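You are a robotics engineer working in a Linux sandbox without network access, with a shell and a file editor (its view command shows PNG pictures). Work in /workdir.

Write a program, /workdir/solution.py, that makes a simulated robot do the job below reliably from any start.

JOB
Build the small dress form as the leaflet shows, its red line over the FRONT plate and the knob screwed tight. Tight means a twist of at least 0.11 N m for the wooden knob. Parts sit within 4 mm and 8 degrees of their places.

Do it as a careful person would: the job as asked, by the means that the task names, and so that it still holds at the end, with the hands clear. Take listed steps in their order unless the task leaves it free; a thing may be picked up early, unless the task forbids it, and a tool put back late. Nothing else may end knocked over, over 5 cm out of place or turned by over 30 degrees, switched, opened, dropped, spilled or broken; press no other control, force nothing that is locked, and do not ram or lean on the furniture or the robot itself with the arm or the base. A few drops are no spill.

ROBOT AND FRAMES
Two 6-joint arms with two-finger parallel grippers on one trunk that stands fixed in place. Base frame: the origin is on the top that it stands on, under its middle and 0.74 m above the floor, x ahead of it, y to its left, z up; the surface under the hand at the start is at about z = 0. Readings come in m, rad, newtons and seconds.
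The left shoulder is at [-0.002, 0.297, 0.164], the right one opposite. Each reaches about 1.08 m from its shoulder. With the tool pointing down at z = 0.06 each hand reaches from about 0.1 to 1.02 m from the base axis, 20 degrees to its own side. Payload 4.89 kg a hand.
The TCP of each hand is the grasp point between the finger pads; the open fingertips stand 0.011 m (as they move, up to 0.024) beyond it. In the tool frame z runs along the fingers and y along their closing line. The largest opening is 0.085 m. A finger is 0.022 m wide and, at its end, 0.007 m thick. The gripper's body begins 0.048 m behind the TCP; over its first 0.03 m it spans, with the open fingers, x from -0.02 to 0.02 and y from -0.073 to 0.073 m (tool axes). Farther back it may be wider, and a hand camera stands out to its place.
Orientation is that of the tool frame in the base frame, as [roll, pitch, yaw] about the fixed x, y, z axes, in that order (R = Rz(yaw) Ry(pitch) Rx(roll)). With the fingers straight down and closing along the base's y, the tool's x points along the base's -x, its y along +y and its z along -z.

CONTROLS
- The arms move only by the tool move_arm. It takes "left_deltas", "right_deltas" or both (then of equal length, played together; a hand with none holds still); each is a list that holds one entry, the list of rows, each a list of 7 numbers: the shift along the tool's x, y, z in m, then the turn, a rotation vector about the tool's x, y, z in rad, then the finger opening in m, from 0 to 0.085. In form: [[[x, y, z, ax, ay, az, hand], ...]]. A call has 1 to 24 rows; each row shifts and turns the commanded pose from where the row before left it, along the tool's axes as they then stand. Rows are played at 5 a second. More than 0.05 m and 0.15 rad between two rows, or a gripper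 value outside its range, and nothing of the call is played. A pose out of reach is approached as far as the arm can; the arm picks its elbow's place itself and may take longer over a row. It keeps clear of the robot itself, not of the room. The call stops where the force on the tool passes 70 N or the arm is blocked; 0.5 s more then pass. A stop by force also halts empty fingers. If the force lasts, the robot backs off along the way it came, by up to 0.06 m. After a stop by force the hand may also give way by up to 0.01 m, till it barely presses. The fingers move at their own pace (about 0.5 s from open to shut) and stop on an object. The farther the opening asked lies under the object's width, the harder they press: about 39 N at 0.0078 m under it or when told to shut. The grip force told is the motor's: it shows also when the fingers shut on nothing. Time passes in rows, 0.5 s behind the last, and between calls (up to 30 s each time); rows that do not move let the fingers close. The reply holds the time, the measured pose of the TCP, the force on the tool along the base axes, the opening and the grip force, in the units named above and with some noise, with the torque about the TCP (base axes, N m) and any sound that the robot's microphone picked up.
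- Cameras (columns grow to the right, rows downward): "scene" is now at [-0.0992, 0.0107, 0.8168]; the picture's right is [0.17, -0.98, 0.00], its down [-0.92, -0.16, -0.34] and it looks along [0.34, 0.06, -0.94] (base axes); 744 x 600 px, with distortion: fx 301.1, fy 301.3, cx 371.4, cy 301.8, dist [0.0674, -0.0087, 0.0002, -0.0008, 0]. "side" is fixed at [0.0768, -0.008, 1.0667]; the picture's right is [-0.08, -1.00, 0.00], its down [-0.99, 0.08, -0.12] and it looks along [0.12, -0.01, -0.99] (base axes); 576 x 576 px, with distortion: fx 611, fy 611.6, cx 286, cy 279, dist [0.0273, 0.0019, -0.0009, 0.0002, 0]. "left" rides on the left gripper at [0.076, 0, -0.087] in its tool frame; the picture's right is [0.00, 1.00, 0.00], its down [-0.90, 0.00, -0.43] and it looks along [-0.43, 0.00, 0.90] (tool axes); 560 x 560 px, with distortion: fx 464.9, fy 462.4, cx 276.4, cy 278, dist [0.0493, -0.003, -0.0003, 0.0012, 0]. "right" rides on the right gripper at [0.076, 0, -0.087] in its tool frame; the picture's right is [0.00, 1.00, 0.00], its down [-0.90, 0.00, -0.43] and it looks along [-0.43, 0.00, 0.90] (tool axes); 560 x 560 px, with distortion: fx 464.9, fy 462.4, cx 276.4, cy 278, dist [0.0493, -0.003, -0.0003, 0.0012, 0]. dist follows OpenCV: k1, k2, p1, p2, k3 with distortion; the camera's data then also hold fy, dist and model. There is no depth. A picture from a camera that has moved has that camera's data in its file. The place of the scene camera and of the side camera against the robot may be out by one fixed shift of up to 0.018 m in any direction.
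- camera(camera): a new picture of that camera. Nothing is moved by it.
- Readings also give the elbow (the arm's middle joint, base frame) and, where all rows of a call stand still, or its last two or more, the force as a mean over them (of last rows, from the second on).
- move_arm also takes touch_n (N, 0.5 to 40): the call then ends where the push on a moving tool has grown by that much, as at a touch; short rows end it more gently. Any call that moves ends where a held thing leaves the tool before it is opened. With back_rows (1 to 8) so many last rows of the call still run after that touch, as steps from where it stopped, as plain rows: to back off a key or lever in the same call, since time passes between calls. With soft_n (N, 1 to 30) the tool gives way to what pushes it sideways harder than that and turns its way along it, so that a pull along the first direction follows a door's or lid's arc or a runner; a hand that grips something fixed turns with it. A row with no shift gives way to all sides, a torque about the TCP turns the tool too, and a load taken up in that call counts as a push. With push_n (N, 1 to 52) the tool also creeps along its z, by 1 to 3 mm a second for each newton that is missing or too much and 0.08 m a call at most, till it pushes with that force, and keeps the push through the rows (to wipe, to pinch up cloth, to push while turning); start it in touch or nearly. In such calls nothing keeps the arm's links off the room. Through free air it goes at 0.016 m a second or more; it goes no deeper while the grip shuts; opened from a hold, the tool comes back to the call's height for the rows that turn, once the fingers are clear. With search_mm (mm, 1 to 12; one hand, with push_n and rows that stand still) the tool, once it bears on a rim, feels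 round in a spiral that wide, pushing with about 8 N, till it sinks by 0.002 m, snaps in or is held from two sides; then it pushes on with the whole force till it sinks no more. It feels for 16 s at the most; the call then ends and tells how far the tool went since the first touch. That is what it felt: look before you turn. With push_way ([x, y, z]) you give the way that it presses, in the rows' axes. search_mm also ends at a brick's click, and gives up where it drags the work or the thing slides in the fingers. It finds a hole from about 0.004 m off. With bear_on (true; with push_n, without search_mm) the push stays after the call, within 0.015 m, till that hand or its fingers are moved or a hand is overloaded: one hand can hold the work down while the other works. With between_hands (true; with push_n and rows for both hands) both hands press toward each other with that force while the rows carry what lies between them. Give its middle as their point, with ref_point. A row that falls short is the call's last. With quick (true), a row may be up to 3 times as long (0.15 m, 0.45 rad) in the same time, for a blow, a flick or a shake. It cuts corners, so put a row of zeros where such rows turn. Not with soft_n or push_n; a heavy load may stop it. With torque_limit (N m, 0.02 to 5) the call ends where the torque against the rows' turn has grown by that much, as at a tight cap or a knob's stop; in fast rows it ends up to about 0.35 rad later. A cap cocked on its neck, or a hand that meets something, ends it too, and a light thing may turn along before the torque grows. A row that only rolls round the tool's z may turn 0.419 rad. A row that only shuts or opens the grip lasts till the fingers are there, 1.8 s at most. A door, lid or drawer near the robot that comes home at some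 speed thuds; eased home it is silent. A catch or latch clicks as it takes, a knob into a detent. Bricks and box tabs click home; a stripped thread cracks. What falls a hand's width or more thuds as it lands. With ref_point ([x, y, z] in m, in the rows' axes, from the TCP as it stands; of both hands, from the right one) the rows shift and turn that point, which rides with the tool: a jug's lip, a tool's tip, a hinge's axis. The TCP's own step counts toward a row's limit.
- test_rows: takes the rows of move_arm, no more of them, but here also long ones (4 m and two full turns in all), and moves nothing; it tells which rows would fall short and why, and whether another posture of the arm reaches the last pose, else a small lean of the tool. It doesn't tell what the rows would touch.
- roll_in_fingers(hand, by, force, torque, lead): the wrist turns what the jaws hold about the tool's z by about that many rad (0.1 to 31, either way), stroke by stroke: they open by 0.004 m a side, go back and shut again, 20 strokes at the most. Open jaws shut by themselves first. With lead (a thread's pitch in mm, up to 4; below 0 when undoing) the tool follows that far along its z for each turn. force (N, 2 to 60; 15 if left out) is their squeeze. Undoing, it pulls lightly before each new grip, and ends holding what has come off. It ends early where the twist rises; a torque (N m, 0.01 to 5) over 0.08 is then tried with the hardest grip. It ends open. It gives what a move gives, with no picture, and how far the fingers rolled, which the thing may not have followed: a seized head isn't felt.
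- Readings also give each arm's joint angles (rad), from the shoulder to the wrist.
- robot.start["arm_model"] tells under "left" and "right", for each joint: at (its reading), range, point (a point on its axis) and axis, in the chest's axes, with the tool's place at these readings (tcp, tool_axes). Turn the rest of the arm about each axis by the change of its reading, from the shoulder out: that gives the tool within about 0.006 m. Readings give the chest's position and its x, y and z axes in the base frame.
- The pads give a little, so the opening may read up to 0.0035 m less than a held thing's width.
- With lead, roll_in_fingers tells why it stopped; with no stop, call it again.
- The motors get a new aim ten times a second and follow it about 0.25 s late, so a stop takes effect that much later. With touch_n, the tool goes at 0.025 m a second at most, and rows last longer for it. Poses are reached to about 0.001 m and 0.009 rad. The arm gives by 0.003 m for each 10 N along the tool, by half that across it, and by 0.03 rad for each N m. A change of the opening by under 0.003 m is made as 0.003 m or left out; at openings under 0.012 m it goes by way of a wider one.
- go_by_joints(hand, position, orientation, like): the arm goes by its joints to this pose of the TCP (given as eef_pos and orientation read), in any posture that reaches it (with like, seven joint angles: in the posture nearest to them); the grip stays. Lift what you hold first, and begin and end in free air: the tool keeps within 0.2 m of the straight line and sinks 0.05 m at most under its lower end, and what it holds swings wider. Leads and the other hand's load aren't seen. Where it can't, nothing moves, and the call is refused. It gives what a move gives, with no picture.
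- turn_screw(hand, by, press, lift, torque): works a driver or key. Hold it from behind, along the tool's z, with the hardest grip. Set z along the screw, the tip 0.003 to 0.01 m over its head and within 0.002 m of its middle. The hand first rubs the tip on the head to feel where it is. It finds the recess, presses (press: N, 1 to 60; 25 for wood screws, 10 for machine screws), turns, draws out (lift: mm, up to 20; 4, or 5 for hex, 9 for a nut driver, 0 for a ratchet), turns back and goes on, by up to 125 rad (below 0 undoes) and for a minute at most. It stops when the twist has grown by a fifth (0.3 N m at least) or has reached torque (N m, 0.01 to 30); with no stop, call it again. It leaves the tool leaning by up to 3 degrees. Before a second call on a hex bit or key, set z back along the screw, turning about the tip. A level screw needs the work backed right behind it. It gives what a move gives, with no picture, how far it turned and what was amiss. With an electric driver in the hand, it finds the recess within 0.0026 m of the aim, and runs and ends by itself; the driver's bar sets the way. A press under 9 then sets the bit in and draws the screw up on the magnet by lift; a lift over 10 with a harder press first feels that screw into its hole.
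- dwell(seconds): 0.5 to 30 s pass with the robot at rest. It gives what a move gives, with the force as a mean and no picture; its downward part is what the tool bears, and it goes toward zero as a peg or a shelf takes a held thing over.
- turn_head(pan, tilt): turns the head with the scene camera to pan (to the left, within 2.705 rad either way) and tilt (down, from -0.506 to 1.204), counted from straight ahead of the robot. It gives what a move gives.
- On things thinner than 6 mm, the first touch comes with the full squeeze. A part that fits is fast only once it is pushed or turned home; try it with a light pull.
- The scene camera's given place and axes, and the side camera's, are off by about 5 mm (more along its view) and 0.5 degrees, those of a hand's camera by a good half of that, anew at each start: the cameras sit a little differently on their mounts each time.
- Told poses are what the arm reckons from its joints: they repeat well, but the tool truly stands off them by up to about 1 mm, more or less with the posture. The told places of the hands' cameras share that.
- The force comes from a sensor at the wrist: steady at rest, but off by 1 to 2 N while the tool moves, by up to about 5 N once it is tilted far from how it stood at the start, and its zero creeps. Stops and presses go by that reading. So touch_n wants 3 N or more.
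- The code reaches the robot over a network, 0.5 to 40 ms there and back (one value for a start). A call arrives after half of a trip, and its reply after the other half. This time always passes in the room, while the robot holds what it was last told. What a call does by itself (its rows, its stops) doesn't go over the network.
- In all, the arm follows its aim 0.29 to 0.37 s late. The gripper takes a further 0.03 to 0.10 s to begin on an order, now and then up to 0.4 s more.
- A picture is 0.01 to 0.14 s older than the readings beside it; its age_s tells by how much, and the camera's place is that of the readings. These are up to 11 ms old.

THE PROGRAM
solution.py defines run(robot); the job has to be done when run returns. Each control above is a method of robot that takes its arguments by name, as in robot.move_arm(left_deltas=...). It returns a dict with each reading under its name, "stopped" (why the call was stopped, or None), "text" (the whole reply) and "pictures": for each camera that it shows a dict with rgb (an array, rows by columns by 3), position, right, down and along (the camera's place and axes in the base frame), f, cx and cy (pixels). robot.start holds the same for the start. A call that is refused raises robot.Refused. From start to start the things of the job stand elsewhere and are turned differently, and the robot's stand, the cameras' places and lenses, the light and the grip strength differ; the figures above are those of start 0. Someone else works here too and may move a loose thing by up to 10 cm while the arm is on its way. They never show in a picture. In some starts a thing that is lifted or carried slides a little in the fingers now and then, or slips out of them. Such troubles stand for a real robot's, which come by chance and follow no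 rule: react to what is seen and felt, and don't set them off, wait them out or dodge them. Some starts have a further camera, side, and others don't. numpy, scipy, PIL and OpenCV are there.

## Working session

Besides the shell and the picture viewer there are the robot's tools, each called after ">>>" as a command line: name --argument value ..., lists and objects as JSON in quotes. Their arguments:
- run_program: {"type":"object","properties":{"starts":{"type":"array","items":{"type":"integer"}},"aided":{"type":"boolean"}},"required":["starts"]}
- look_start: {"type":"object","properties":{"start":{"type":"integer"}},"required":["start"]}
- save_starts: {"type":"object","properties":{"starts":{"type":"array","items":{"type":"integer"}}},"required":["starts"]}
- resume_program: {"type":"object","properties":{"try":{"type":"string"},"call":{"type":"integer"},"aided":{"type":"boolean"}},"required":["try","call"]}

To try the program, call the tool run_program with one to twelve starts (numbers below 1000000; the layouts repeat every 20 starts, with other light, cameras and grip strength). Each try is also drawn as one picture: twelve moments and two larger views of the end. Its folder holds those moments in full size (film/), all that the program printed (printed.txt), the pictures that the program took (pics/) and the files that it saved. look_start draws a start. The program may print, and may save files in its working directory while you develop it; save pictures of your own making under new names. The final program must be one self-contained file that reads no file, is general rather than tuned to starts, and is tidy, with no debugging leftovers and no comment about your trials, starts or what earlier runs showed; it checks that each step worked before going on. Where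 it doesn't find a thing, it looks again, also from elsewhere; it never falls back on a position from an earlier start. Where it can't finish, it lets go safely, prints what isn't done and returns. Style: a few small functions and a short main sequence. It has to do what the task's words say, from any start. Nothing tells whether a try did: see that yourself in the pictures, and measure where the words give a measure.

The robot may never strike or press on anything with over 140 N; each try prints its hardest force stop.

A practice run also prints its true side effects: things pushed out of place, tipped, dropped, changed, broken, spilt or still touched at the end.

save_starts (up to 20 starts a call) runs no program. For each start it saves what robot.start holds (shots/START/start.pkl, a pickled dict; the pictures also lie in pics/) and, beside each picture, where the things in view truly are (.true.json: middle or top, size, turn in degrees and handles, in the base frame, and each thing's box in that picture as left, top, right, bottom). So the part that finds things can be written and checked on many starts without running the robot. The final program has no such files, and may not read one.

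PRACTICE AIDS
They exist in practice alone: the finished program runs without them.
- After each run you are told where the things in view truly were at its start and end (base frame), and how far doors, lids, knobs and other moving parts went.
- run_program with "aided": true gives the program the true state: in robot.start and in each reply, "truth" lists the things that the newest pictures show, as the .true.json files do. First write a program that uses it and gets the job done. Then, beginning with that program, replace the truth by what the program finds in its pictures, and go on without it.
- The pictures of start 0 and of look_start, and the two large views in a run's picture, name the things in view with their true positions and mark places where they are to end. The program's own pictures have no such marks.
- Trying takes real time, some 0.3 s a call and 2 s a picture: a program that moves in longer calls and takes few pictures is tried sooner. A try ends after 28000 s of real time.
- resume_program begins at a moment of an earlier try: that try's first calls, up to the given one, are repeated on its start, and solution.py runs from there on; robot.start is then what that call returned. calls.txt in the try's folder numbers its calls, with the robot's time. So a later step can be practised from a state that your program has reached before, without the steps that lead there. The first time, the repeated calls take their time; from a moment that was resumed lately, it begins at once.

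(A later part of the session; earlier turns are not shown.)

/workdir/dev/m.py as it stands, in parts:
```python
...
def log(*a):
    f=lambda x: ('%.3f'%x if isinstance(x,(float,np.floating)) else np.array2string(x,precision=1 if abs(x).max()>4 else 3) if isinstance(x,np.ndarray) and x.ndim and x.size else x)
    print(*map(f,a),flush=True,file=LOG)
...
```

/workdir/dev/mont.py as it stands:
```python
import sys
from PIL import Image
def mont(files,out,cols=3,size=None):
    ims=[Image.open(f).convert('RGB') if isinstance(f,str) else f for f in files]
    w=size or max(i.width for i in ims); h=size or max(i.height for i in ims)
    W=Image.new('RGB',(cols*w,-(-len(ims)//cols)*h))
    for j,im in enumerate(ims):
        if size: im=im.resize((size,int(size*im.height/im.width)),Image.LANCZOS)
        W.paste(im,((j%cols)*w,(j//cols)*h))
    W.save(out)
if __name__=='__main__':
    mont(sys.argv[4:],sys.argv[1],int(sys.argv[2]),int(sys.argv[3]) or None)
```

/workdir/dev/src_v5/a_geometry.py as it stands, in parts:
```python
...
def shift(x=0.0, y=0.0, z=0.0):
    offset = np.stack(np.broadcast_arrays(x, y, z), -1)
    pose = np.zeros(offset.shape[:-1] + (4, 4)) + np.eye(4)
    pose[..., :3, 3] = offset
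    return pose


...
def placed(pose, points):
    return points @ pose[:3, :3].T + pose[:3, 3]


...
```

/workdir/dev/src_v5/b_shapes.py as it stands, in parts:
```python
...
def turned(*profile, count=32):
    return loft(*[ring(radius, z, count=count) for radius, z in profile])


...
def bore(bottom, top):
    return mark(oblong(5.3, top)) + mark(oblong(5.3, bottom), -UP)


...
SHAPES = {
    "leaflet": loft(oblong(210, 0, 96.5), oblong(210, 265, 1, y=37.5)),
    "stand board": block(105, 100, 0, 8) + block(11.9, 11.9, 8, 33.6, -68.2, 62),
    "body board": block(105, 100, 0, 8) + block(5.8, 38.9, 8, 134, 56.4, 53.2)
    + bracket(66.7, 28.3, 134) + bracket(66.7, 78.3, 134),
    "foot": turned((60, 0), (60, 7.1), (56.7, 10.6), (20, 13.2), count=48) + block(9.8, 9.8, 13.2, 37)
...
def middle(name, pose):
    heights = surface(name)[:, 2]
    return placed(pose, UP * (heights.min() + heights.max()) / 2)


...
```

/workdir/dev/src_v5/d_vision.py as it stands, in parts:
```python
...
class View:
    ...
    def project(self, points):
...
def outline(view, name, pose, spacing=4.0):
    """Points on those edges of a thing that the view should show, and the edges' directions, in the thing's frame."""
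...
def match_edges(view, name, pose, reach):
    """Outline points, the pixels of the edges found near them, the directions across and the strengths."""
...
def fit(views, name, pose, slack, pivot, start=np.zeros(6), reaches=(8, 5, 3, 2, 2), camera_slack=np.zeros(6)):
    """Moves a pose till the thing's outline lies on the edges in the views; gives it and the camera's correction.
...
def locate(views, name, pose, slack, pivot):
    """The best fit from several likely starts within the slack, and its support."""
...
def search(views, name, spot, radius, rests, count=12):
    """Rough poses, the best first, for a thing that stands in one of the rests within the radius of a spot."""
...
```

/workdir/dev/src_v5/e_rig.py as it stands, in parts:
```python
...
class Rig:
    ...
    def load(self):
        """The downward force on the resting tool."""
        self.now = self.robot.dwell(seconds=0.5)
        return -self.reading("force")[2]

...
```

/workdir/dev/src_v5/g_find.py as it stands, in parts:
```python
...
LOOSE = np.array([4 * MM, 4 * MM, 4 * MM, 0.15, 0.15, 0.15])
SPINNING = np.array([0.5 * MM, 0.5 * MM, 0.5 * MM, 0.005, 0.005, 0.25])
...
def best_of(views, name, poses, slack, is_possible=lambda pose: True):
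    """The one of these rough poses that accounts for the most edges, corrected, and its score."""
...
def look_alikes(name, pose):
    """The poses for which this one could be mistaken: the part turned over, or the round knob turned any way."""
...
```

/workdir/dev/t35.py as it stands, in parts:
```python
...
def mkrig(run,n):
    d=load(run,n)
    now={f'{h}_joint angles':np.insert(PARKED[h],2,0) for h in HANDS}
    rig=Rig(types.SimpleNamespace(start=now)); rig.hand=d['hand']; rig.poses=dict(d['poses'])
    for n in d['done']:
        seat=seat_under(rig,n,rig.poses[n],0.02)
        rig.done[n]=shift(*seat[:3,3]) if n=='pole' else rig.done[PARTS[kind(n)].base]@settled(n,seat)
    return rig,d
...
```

```bash
cd /workdir; for s in 208 229; do echo == $s; grep "^inspect column\|^take column\|^seated column\|in hand column\|^relocate column" runs/030_start$s/log.txt | cut -c1-120; done; grep -l "inspect column" runs/0{24,25,28,30}_*/log.txt; cat shots/0/pics/*scene*.true.json | head -c 2500
```

```text
== 208
relocate column [-0.112 -0.046  0.007  0.102 -0.191 -0.369] 0.903 True
relocate column [-0.493 -0.628  0.177 -0.229 -0.27   0.279] 0.910 True
take column left [   14.      2.8    35.3   231.1 -2346.9    95.7] 0.028
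relocate column [ 0.215 -0.274  0.086  0.19  -0.414  0.252] 0.908 True
in hand column [-0.5  0.7  0.6 -9.6 -3.2 -5.2] 0.905
in hand column [ 0.125 -2.324 -0.423 -0.217  0.696  1.609] 0.926
inspect column [  402.7   388.5    42.1 -2187.3 -2252.     -0.3] 0.912 True
take column left [   17.2    -3.4    10.9 -1484.    146.2  2570.4] 0.028
relocate column [-0.515  0.37  -0.091 -0.375 -0.079  1.683] 0.870 True
in hand column [ 0.5  1.  -1.4  7.7 -7.3 -1.2] 0.952
in hand column [ 0.481 -0.69  -0.039  1.345 -0.123  1.295] 0.933
inspect column [ 409.8  424.1   13.9  303.3 1589.5 -762.4] 0.883 True
take column left [  -17.2    -3.4    31.1 -2626.2  -258.7 -1516.3] 0.028
relocate column [-0.095  0.071  0.085 -0.653  0.483 -0.012] 0.927 True
in hand column [-0.5  0.6  0.   2.5  7.2 -1.1] 0.944
in hand column [-0.417 -1.689 -0.418 -2.06   2.078 -1.016] 0.950
inspect column [  329.3   407.6    41.9 -1330.6 -2844.8    -1.8] 0.904 True
take column left [  -9.7   14.5   10.9  512.4  958.7 -887.5] 0.028
relocate column [ 0.422 -0.887 -0.114 -0.06  -0.278  0.123] 0.873 True
in hand column [-0.8  0.2 -1.   4.8 -2.4 -0.2] 0.948
in hand column [ 0.593 -0.68  -0.528  1.672  1.03  -0.312] 0.940
inspect column [  351.9   315.     13.8  -613.1  1576.5 -1142.1] 0.899 True
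take column left [   -9.7   -14.5    31.1 -2095.  -1119.8 -1209.6] 0.028
relocate column [-0.082 -0.157 -0.383  0.564  2.24   0.01 ] 0.944 True
in hand column [ 0.554 -0.165  0.347 -2.733  1.041  1.001] 0.930
in hand column [-0.86  -0.959 -0.553  0.713  1.048  1.262] 0.921
inspect column [  284.    320.4    42.  -2991.5   954.2    -2.5] 0.913 True
take column left [   3.4  -17.2   10.9 -915.1  751.  1585. ] 0.028
relocate column [-0.359  1.089 -0.075 -0.138 -0.015 -0.373] 0.841 True
in hand column [ 0.9 -0.6 -1.3 -4.8  1.1 -0.2] 0.938
in hand column [-1.683 -0.455  0.685  0.096 -0.505  1.233] 0.931
inspect column [  371.6   386.3    13.9  -457.6 -2069.  -2119.6] 0.887 True
take column left [    3.4    17.2    31.1  1398.6 -1704.2   807.5] 0.028
relocate column [ 0.207  0.103 -0.229  0.945  0.806 -0.001] 0.922 True
in hand column [-1.   0.7  0.5  6.6 -1.6 -3.1] 0.935
in hand column [ 2.389 -0.08   0.421 -0.491  0.446  0.074] 0.921
inspect column [ 262.7  379.     0.4   -7.3    1.7 2525.9] 0.912 True
take column left [  -9.     1.8   39.9  244.8 2485.7  -81.9] 0.028
relocate column [-0.513 -0.52  -0.224 -0.01  -0.503  0.816] 0.940 True
in hand column [ 0.6 -0.8 -0.4 -2.4 -6.6  0.4] 0.847
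in hand column [ 0.78  -0.868  0.146  1.204 -1.62  -0.777] 0.861
in hand column [-0.29   0.405  0.187  0.821  0.972  0.041] 0.867
relocate column [ 0.6 -0.   0.5  0.   1.1  4.2] 0.863 True
seated column [ 0.6 -0.   0.5  0.   1.1  4.2] 0 0
== 229
relocate column [-0.14   0.034  0.116  0.059 -0.111  0.328] 0.912 True
relocate column [ 0.396 -0.134  0.228  0.174  0.493 -1.203] 0.900 True
take column left [   17.2     3.4    31.1   205.5 -2086.5   118.6] 0.028
relocate column [-0.471  0.051  0.125  0.113 -0.267 -0.274] 0.870 True
in hand column [ 0.168 -0.332  1.148  2.071  1.487  0.493] 0.954
in hand column [-0.585  0.219  0.111 -0.634 -1.345 -1.031] 0.931
inspect column [  276.    314.9    41.9  -328.2 -3123.2    -1.5] 0.906 True
take column left [   -2.8   -14.      6.7  -689.7  -566.  -1665.1] 0.028
relocate column [-0.034  0.657 -0.165 -0.014  0.037 -0.264] 0.929 True
in hand column [ 0.9 -0.5 -0.4  1.6 -9.8 -4.1] 0.857
in hand column [-1.2 -0.3  0.6 -4.9 -0.7  0.3] 0.899
inspect column [  442.9   396.5    13.9   567.4 -1701.2 -1520.5] 0.901 True
take column left [    3.4    17.2    31.1  1398.6 -1704.2   807.5] 0.028
relocate column [0.116 0.09  0.021 1.395 3.251 0.083] 0.883 True
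in hand column [ 0.6  0.1  0.6  8.3 -8.   0.4] 0.934
in hand column [-0.894 -0.836 -0.018  0.364 -0.987  1.219] 0.947
inspect column [  276.    256.9    42.4  2857.5 -1303.9    -3.5] 0.892 True
take column left [   8.4    5.6    3.5  154.2 -508.2  575.4] 0.028
relocate column [ 0.186 -0.087  0.051  0.266 -0.32   0.026] 0.920 True
in hand column [ 0.113  0.25  -0.024  2.62  -2.33  -0.157] 0.880
in hand column [ 0.195 -0.576  0.872 -1.785  0.261  0.864] 0.877
inspect column [  357.8   301.4    13.6  1761.7  1180.3 -2126. ] 0.905 True
take column right [  -11.9    -7.9    35.3 -2596.7  -787.7 -1075.6] 0.028
relocate column [-0.932  1.269 -0.6    0.932  1.123  0.001] 0.884 True
in hand column [  0.8   1.6  -1.   20.4 -27.4   2.5] 0.918
in hand column [-1.4 -1.1  0.6 -8.8 11.2  4.7] 0.934
inspect column [  196.9    72.1    42.2 -2495.9  1906.7     0.4] 0.875 True
take column left [   -2.     -9.9     3.5  -461.4  -378.7 -1721.9] 0.028
relocate column [-1.271  0.985  0.001 -0.443 -0.026 -0.957] 0.888 True
in hand column [-1.1 -0.4 -0.2 -8.7  0.7 -0. ] 0.858
in hand column [ 0.518 -1.39   0.619  1.679  1.028  0.136] 0.854
inspect column [ 369.2  386.6   14.1 -236.4 2001.3 1962. ] 0.905 True
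take column left [   -3.4    17.2    31.1  1762.  -1446.   1017.3] 0.028
relocate column [-0.043  0.177 -0.235  0.609 -0.43  -0.031] 0.906 True
in hand column [ 0.6  0.6  0.8  4.4 -8.4  0.1] 0.898
in hand column [ 0.016 -1.024  0.888 -0.608  0.664  3.023] 0.948
inspect column [  276.3   404.9    42.   1448.1 -2786.5    -5.7] 0.934 True
take column left [   5.6   -8.4    3.5 -256.8 -480.5 -958.5] 0.028
relocate column [-0.365  0.2   -0.093 -0.06  -0.033 -1.405] 0.918 True
in hand column [ 1.8   -0.114 -0.355 -2.294 -3.086 -1.716] 0.878
in hand column [-1.147 -0.585  0.845  2.653  2.356  1.178] 0.868
inspect column [  342.6   267.5    13.9  -827.3 -1405.    861.8] 0.882 True
take column right [    7.9   -11.9    35.3 -2301.9  1230.4   953.5] 0.028
relocate column [-0.595 -0.368 -1.454 -0.123  0.283  0.   ] 0.819 True
in hand column [ -1.   -1.4  -0.1 -21.5  -3.7  -2.3] 0.808
in hand column [ 0.473  1.798  0.298 -1.395  3.799 -2.806] 0.805
inspect column [ 268.9   -9.     0.2    0.3    1.7 -242.7] 0.882 True
take column right [  -5.1    7.6   39.9 1198.7 2242.6 -401.1] 0.028
relocate column [-0.045  0.12  -0.032 -0.031 -0.24   0.354] 0.927 True
in hand column [ 0.9  0.3  0.1 -3.  -6.  -1.4] 0.818
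in hand column [-0.529  2.211  0.374  0.133 -2.027 -0.483] 0.797
in hand column [ 0.127 -0.005 -0.105  1.568 -0.014 -0.393] 0.811
relocate column [-1.214  0.341  0.57   1.263  0.048 -3.874] 0.870 True
seated column [-1.214  0.341  0.57   1.263  0.048 -3.874] 0 0
runs/024_start109/log.txt
runs/025_start128/log.txt
runs/028_start169/log.txt
runs/030_start201/log.txt
runs/030_start208/log.txt
runs/030_start215/log.txt
runs/030_start224/log.txt
runs/030_start229/log.txt
{"time_s": 0.0, "things": [{"name": "iron foot", "centre": [0.173, 0.028, 0.019], "size": [0.12, 0.12, 0.037], "yaw": -86.0, "tilt": 0, "foot_top_z": [0.0, 0.037], "box": [362, 293, 405, 335]}, {"name": "square pole", "centre": [0.181, 0.293, 0.131], "size": [0.01, 0.01, 0.246], "yaw": -90.0, "tilt": 0, "foot_top_z": [0.008, 0.254], "box": [262, 250, 293, 293]}, {"name": "pin dish", "centre": [0.164, 0.19, 0.021], "size": [0.058, 0.058, 0.014], "yaw": -90.0, "tilt": 0, "foot_top_z": [0.014, 0.028], "box": [315, 294, 336, 315]}, {"name": "wooden column", "centre": [0.069, 0.293, 0.029], "size": [0.028, 0.028, 0.042], "yaw": -90.0, "tilt": 0, "foot_top_z": [0.008, 0.05], "box": [273, 323, 288, 337]}, {"name": "hip piece", "centre": [0.139, -0.089, 0.033], "size": [0.086, 0.054, 0.05], "yaw": -86.0, "tilt": 0, "foot_top_z": [0.008, 0.058], "box": [408, 319, 440, 342]}, {"name": "waist piece", "centre": [0.141, -0.192, 0.022], "size": [0.066, 0.044, 0.028], "yaw": -88.0, "tilt": 0, "foot_top_z": [0.008, 0.036], "box": [449, 327, 477, 346]}, {"name": "bust piece", "centre": [0.28, -0.086, 0.046], "size": [0.094, 0.053, 0.076], "yaw": -86.0, "tilt": 65, "foot_top_z": [0.004, 0.087], "box": [413, 266, 448, 295]}, {"name": "neck plate", "centre": [0.064, 0.225, 0.013], "size": [0.03, 0.03, 0.01], "yaw": -90.0, "tilt":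 0, "foot_top_z": [0.008, 0.018], "box": [300, 332, 312, 344]}, {"name": "arm", "centre": [0.223, -0.213, 0.083], "size": [0.028, 0.021, 0.122], "yaw": -88.0, "tilt": 4, "foot_top_z": [0.021, 0.145], "box": [471, 291, 494, 310]}, {"name": "arm", "centre": [0.274, -0.211, 0.083], "size": [0.028, 0.021, 0.122], "yaw": -88.0, "tilt": 5, "foot_top_z": [0.021, 0.145], "box": [482, 272, 494, 288]}, {"name": "wooden knob", "centre": [0.064, 0.159, 0.022], "size": [0.027, 0.027, 0.028], "yaw": -90.0, "tilt": 0, "foot_top_z": [0.008, 0.036], "box": [323, 336, 334, 347]}, {"name": "dress form leaflet", "centre": [0.394, 0.0, 0.133], "size": [0.42, 0.193, 0.265], "yaw": -91.0, "tilt": 0, "foot_top_z": [0.0, 0.265], "box": [329, 153, 513, 286]}, {"name": "body parts board", "centre": [0.19, -0.138, 0.067], "size": [0.21, 0.2, 0.134], "yaw": -88.0, "tilt": 0, "foot_top_z": [0.0, 0.134], "box": [402, 270, 486, 359]}, {"name": "stand parts board", "centre": [0.119, 0.225, 0.017], "size": [0.21, 0.2, 0.034], "yaw": -90.0, "tilt": 0, "foot_top_z": [0.0, 0.034], "box": [270, 282, 355, 362]}]}
```

```bash
cd /workdir/dev; grep -n "^snap\|^inspect column\|^take column" ../runs/030_start208/log.txt | sed -n 32,75p | cut -c1-100
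```

```text
118:snap 32 261.800
120:snap 33 264.800
125:snap 34 269.100
130:take column left [   14.      2.8    35.3   231.1 -2346.9    95.7] 0.028
132:snap 35 284.000
137:snap 36 295.800
140:snap 37 303.300
145:snap 38 318.200
147:snap 39 322.300
149:snap 40 325.200
150:inspect column [  402.7   388.5    42.1 -2187.3 -2252.     -0.3] 0.912 True
155:take column left [   17.2    -3.4    10.9 -1484.    146.2  2570.4] 0.028
157:snap 41 350.500
162:snap 42 362.000
165:snap 43 366.800
170:snap 44 380.100
172:snap 45 384.000
174:snap 46 388.100
175:inspect column [ 409.8  424.1   13.9  303.3 1589.5 -762.4] 0.883 True
179:take column left [  -17.2    -3.4    31.1 -2626.2  -258.7 -1516.3] 0.028
181:snap 47 411.000
186:snap 48 422.500
189:snap 49 429.500
194:snap 50 444.500
196:snap 51 448.700
198:snap 52 456.200
199:inspect column [  329.3   407.6    41.9 -1330.6 -2844.8    -1.8] 0.904 True
204:take column left [  -9.7   14.5   10.9  512.4  958.7 -887.5] 0.028
206:snap 53 481.600
211:snap 54 493.000
214:snap 55 499.900
219:snap 56 512.900
221:snap 57 517.000
223:snap 58 521.000
224:inspect column [  351.9   315.     13.8  -613.1  1576.5 -1142.1] 0.899 True
228:take column left [   -9.7   -14.5    31.1 -2095.  -1119.8 -1209.6] 0.028
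230:snap 59 545.400
235:snap 60 556.900
238:snap 61 562.900
243:snap 62 577.400
245:snap 63 581.300
247:snap 64 590.400
248:inspect column [  284.    320.4    42.  -2991.5   954.2    -2.5] 0.913 True
253:take column left [   3.4  -17.2   10.9 -915.1  751.  1585. ] 0.028
```

```bash
cd /workdir/dev; python rv.py 30.208 4 400 38@column,70,0,0,21 39@column,70,0,0,21 40@column,70,0,0,21 44@column,70,0,0,21 45@column,70,0,0,21 46@column,70,0,0,21 50@column,70,0,0,21 51@column,70,0,0,21 56@column,70,0,0,21 57@column,70,0,0,21 58@column,70,0,0,21 62@column,70,0,0,21
```

```text
(no output)
```

View /workdir/pics/a.png

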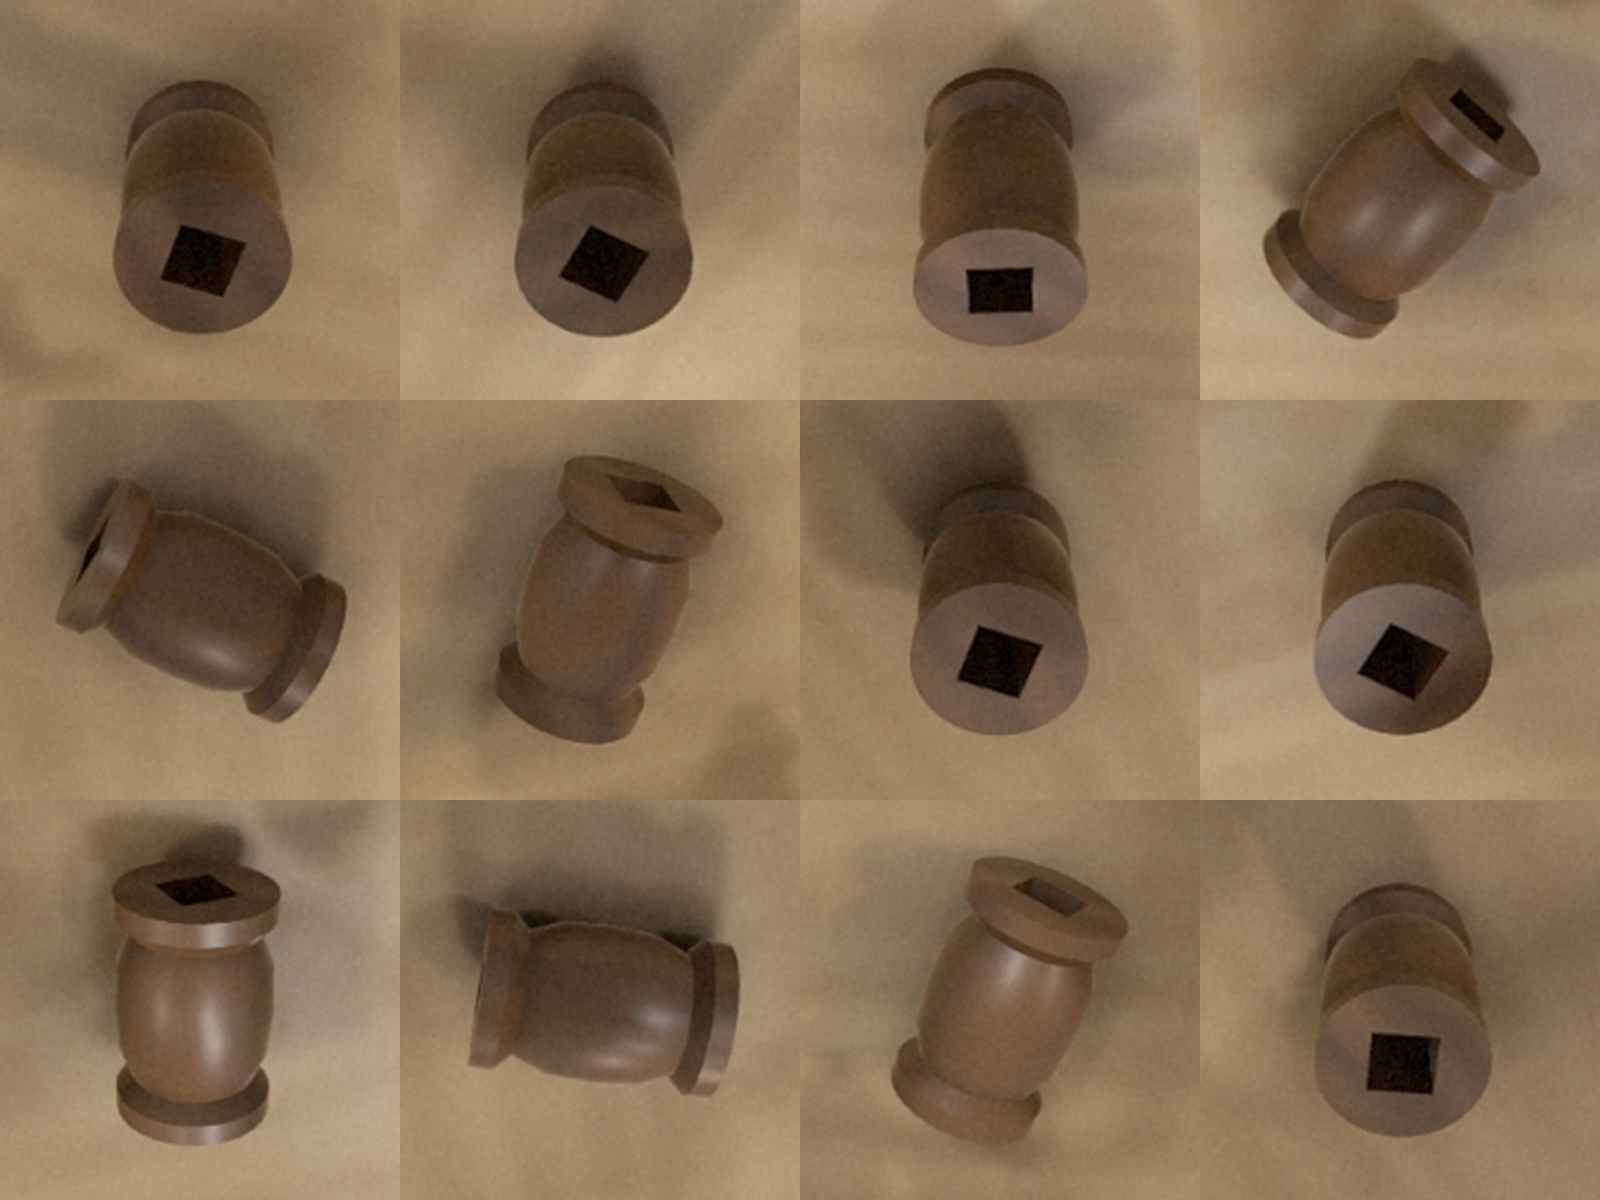

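```bash
cd /workdir/dev; cat > t46.py <<'E'
from t35 import *
import re
from multiprocessing import Pool
m.log=lambda *a:None
J=[]
for f in sorted(glob.glob('../runs/02[4-9]_*/log.txt')+glob.glob('../runs/030_*/log.txt')):
    r=re.search(r'(\d+)_start(\d+)',f); run=f'{int(r[1])}.{r[2]}'; snaps=[]; sd=False
    for l in open(f):
        if l.startswith('snap'): snaps.append(int(l.split()[1]))
        if l.startswith('set down'): sd=True
        if l.startswith('hunt'): sd=False
        g=re.match(r'inspect (.*?) \[.*\] (\S+)',l)
        if g and float(g[2])>.72 and g[1] not in('column','knob'): J.append((run,g[1],snaps[-3:],sd))
def job(j):
    run,name,ns,sd=j; rig,d=mkrig(run,ns[0]); views=[load(run,n)['view'] for n in ns]
    guess=rig.poses.pop(name); out=[]
    for pose in look_alikes(name,guess):
        p=locate(views,name,pose,LOOSE,shift(*middle(name,pose)))[0]; p=locate(views,name,p,SPINNING,p)[0]
        p,s=best_of(views,name,[p],LOOSE); out.append((s,max(s-.4,0)*sum(len(outline(v,name,p)[0]) for v in views)))
    o=np.array(out); return run,name,'set' if sd else 'fell','z%.2f'%guess[2,2],o[:,0].round(2),(o[:,1]/o[:,1].max()).round(2)
if __name__=='__main__':
    print(len(J))
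    for r in Pool(2).imap(job,[j for j in J if j[1] in('waist','neck plate','dish')]+[j for j in J if j[1]=='hip'][:6]): print(*r,flush=True)
E
OMP_NUM_THREADS=1 timeout 560 python t46.py
```

```text
109
24.103 neck plate set z1.00 [0.91 0.8  0.91 0.81] [0.99 0.82 1.   0.82]
24.107 waist set z1.00 [0.94 0.73 0.83 0.84] [1.   0.58 0.79 0.79]
24.107 neck plate fell z-1.00 [0.92 0.85 0.91 0.85] [1.   0.83 0.99 0.84]
24.107 neck plate set z-1.00 [0.85 0.75 0.85 0.75] [1.   0.76 1.   0.76]
24.107 neck plate set z0.00 [0.79 0.66 0.79 0.66] [1.   0.69 0.99 0.71]
24.107 neck plate set z-0.00 [0.87 0.8  0.87 0.76] [1.   0.81 1.   0.74]
24.107 neck plate set z1.00 [0.88 0.77 0.88 0.77] [1.   0.81 1.   0.8 ]
24.110 waist set z1.00 [0.95 0.68 0.81 0.81] [1.   0.5  0.76 0.74]
24.116 waist set z1.00 [0.89 0.67 0.76 0.78] [1.   0.53 0.73 0.76]
25.128 waist set z1.00 [1.02 0.78 0.9  0.9 ] [1.   0.61 0.81 0.8 ]
25.139 waist set z1.00 [0.92 0.8  0.92 0.79] [1.   0.75 1.   0.73]
25.139 waist set z1.00 [0.8  0.62 0.68 0.75] [1.   0.54 0.71 0.85]
28.167 waist set z1.00 [0.99 0.74 0.86 0.85] [1.   0.56 0.79 0.75]
28.170 waist set z1.00 [0.93 0.78 0.94 0.78] [0.99 0.69 1.   0.68]
28.170 waist set z1.00 [0.86 0.63 0.64 0.76] [1.   0.49 0.54 0.76]
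30.208 waist set z1.00 [0.93 0.71 0.82 0.83] [1.   0.56 0.78 0.78]
30.219 waist set z1.00 [1.06 0.67 0.82 0.89] [1.   0.4  0.64 0.72]
24.103 hip set z1.00 [0.93 0.39 0.66 0.54] [1.   0.   0.49 0.25]
24.104 hip set z1.00 [1.02 0.51 0.78 0.7 ] [1.   0.17 0.59 0.44]
24.105 hip set z1.00 [0.84 0.48 0.63 0.54] [1.   0.18 0.51 0.3 ]
24.107 hip set z1.00 [0.77 0.46 0.55 0.56] [1.   0.14 0.41 0.42]
24.109 hip set z1.00 [0.91 0.53 0.7  0.62] [1.   0.24 0.59 0.42]
24.110 hip set z1.00 [0.89 0.56 0.64 0.57] [1.   0.32 0.49 0.32]
```

```bash
cd /workdir/dev; cat > t47.py <<'E'
from t35 import *
m.log=lambda *a:None
sets=[('30.208',(44,45,46)),('30.208',(56,57,58)),('30.208',(38,39,40))]
D=[]
for run,ns in sets:
    V=[load(run,n) for n in ns]; views=[v['view'] for v in V]; g=V[0]['poses']['column']
    p=locate(views,'column',g,LOOSE,shift(*middle('column',g)))[0]; D.append((views,p))
def shape(x):
    z1,rn,zn,r2,z2,rm=x; half=[(14,0),(14,z1),(rn,zn),(r2,z2)]
    return turned(*half,(rm,21),*[(r,42-z) for r,z in half[::-1]])+bore(0,42)
def cost(S):
    c=n=0
    for views,p in D:
        for v in views:
            q=fit([v],S,p,LOOSE/4,shift(*middle('column',p)),reaches=(3,2,2))[0]
            pts,pix,ac,st=match_edges(v,S,q,2.5); e=((v.project(placed(q,pts))-pix)*ac).sum(1); c+=(st*np.exp(-e**2/.8)).sum(); n+=len(e)
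    return c/n
print(cost(SHAPES['column']))
x=np.array([4,10,7,13.4,12.5,14.]); b=cost(shape(x)); print(b)
for st in (.6,.3):
  for it in range(2):
    for i in range(6):
        for s in (st,-st):
            y=x.copy(); y[i]+=s*(2 if i==4 else 1); c=cost(shape(y))
            if c>b: x,b=y,c; break
    print(x,b,flush=True)
E
python t47.py
```

```text
0.7280065135964505
0.7604438930116177
[ 4.  10.6  7.  13.4 12.5 13.4] 0.7869016945984114
[ 4.  11.2  7.  13.4 12.5 13.4] 0.8047137963448494
[ 4.  11.2  7.  13.4 13.1 13.7] 0.8126960938574955
[ 3.7 11.2  7.  13.4 13.1 13.7] 0.8161404938342439
```

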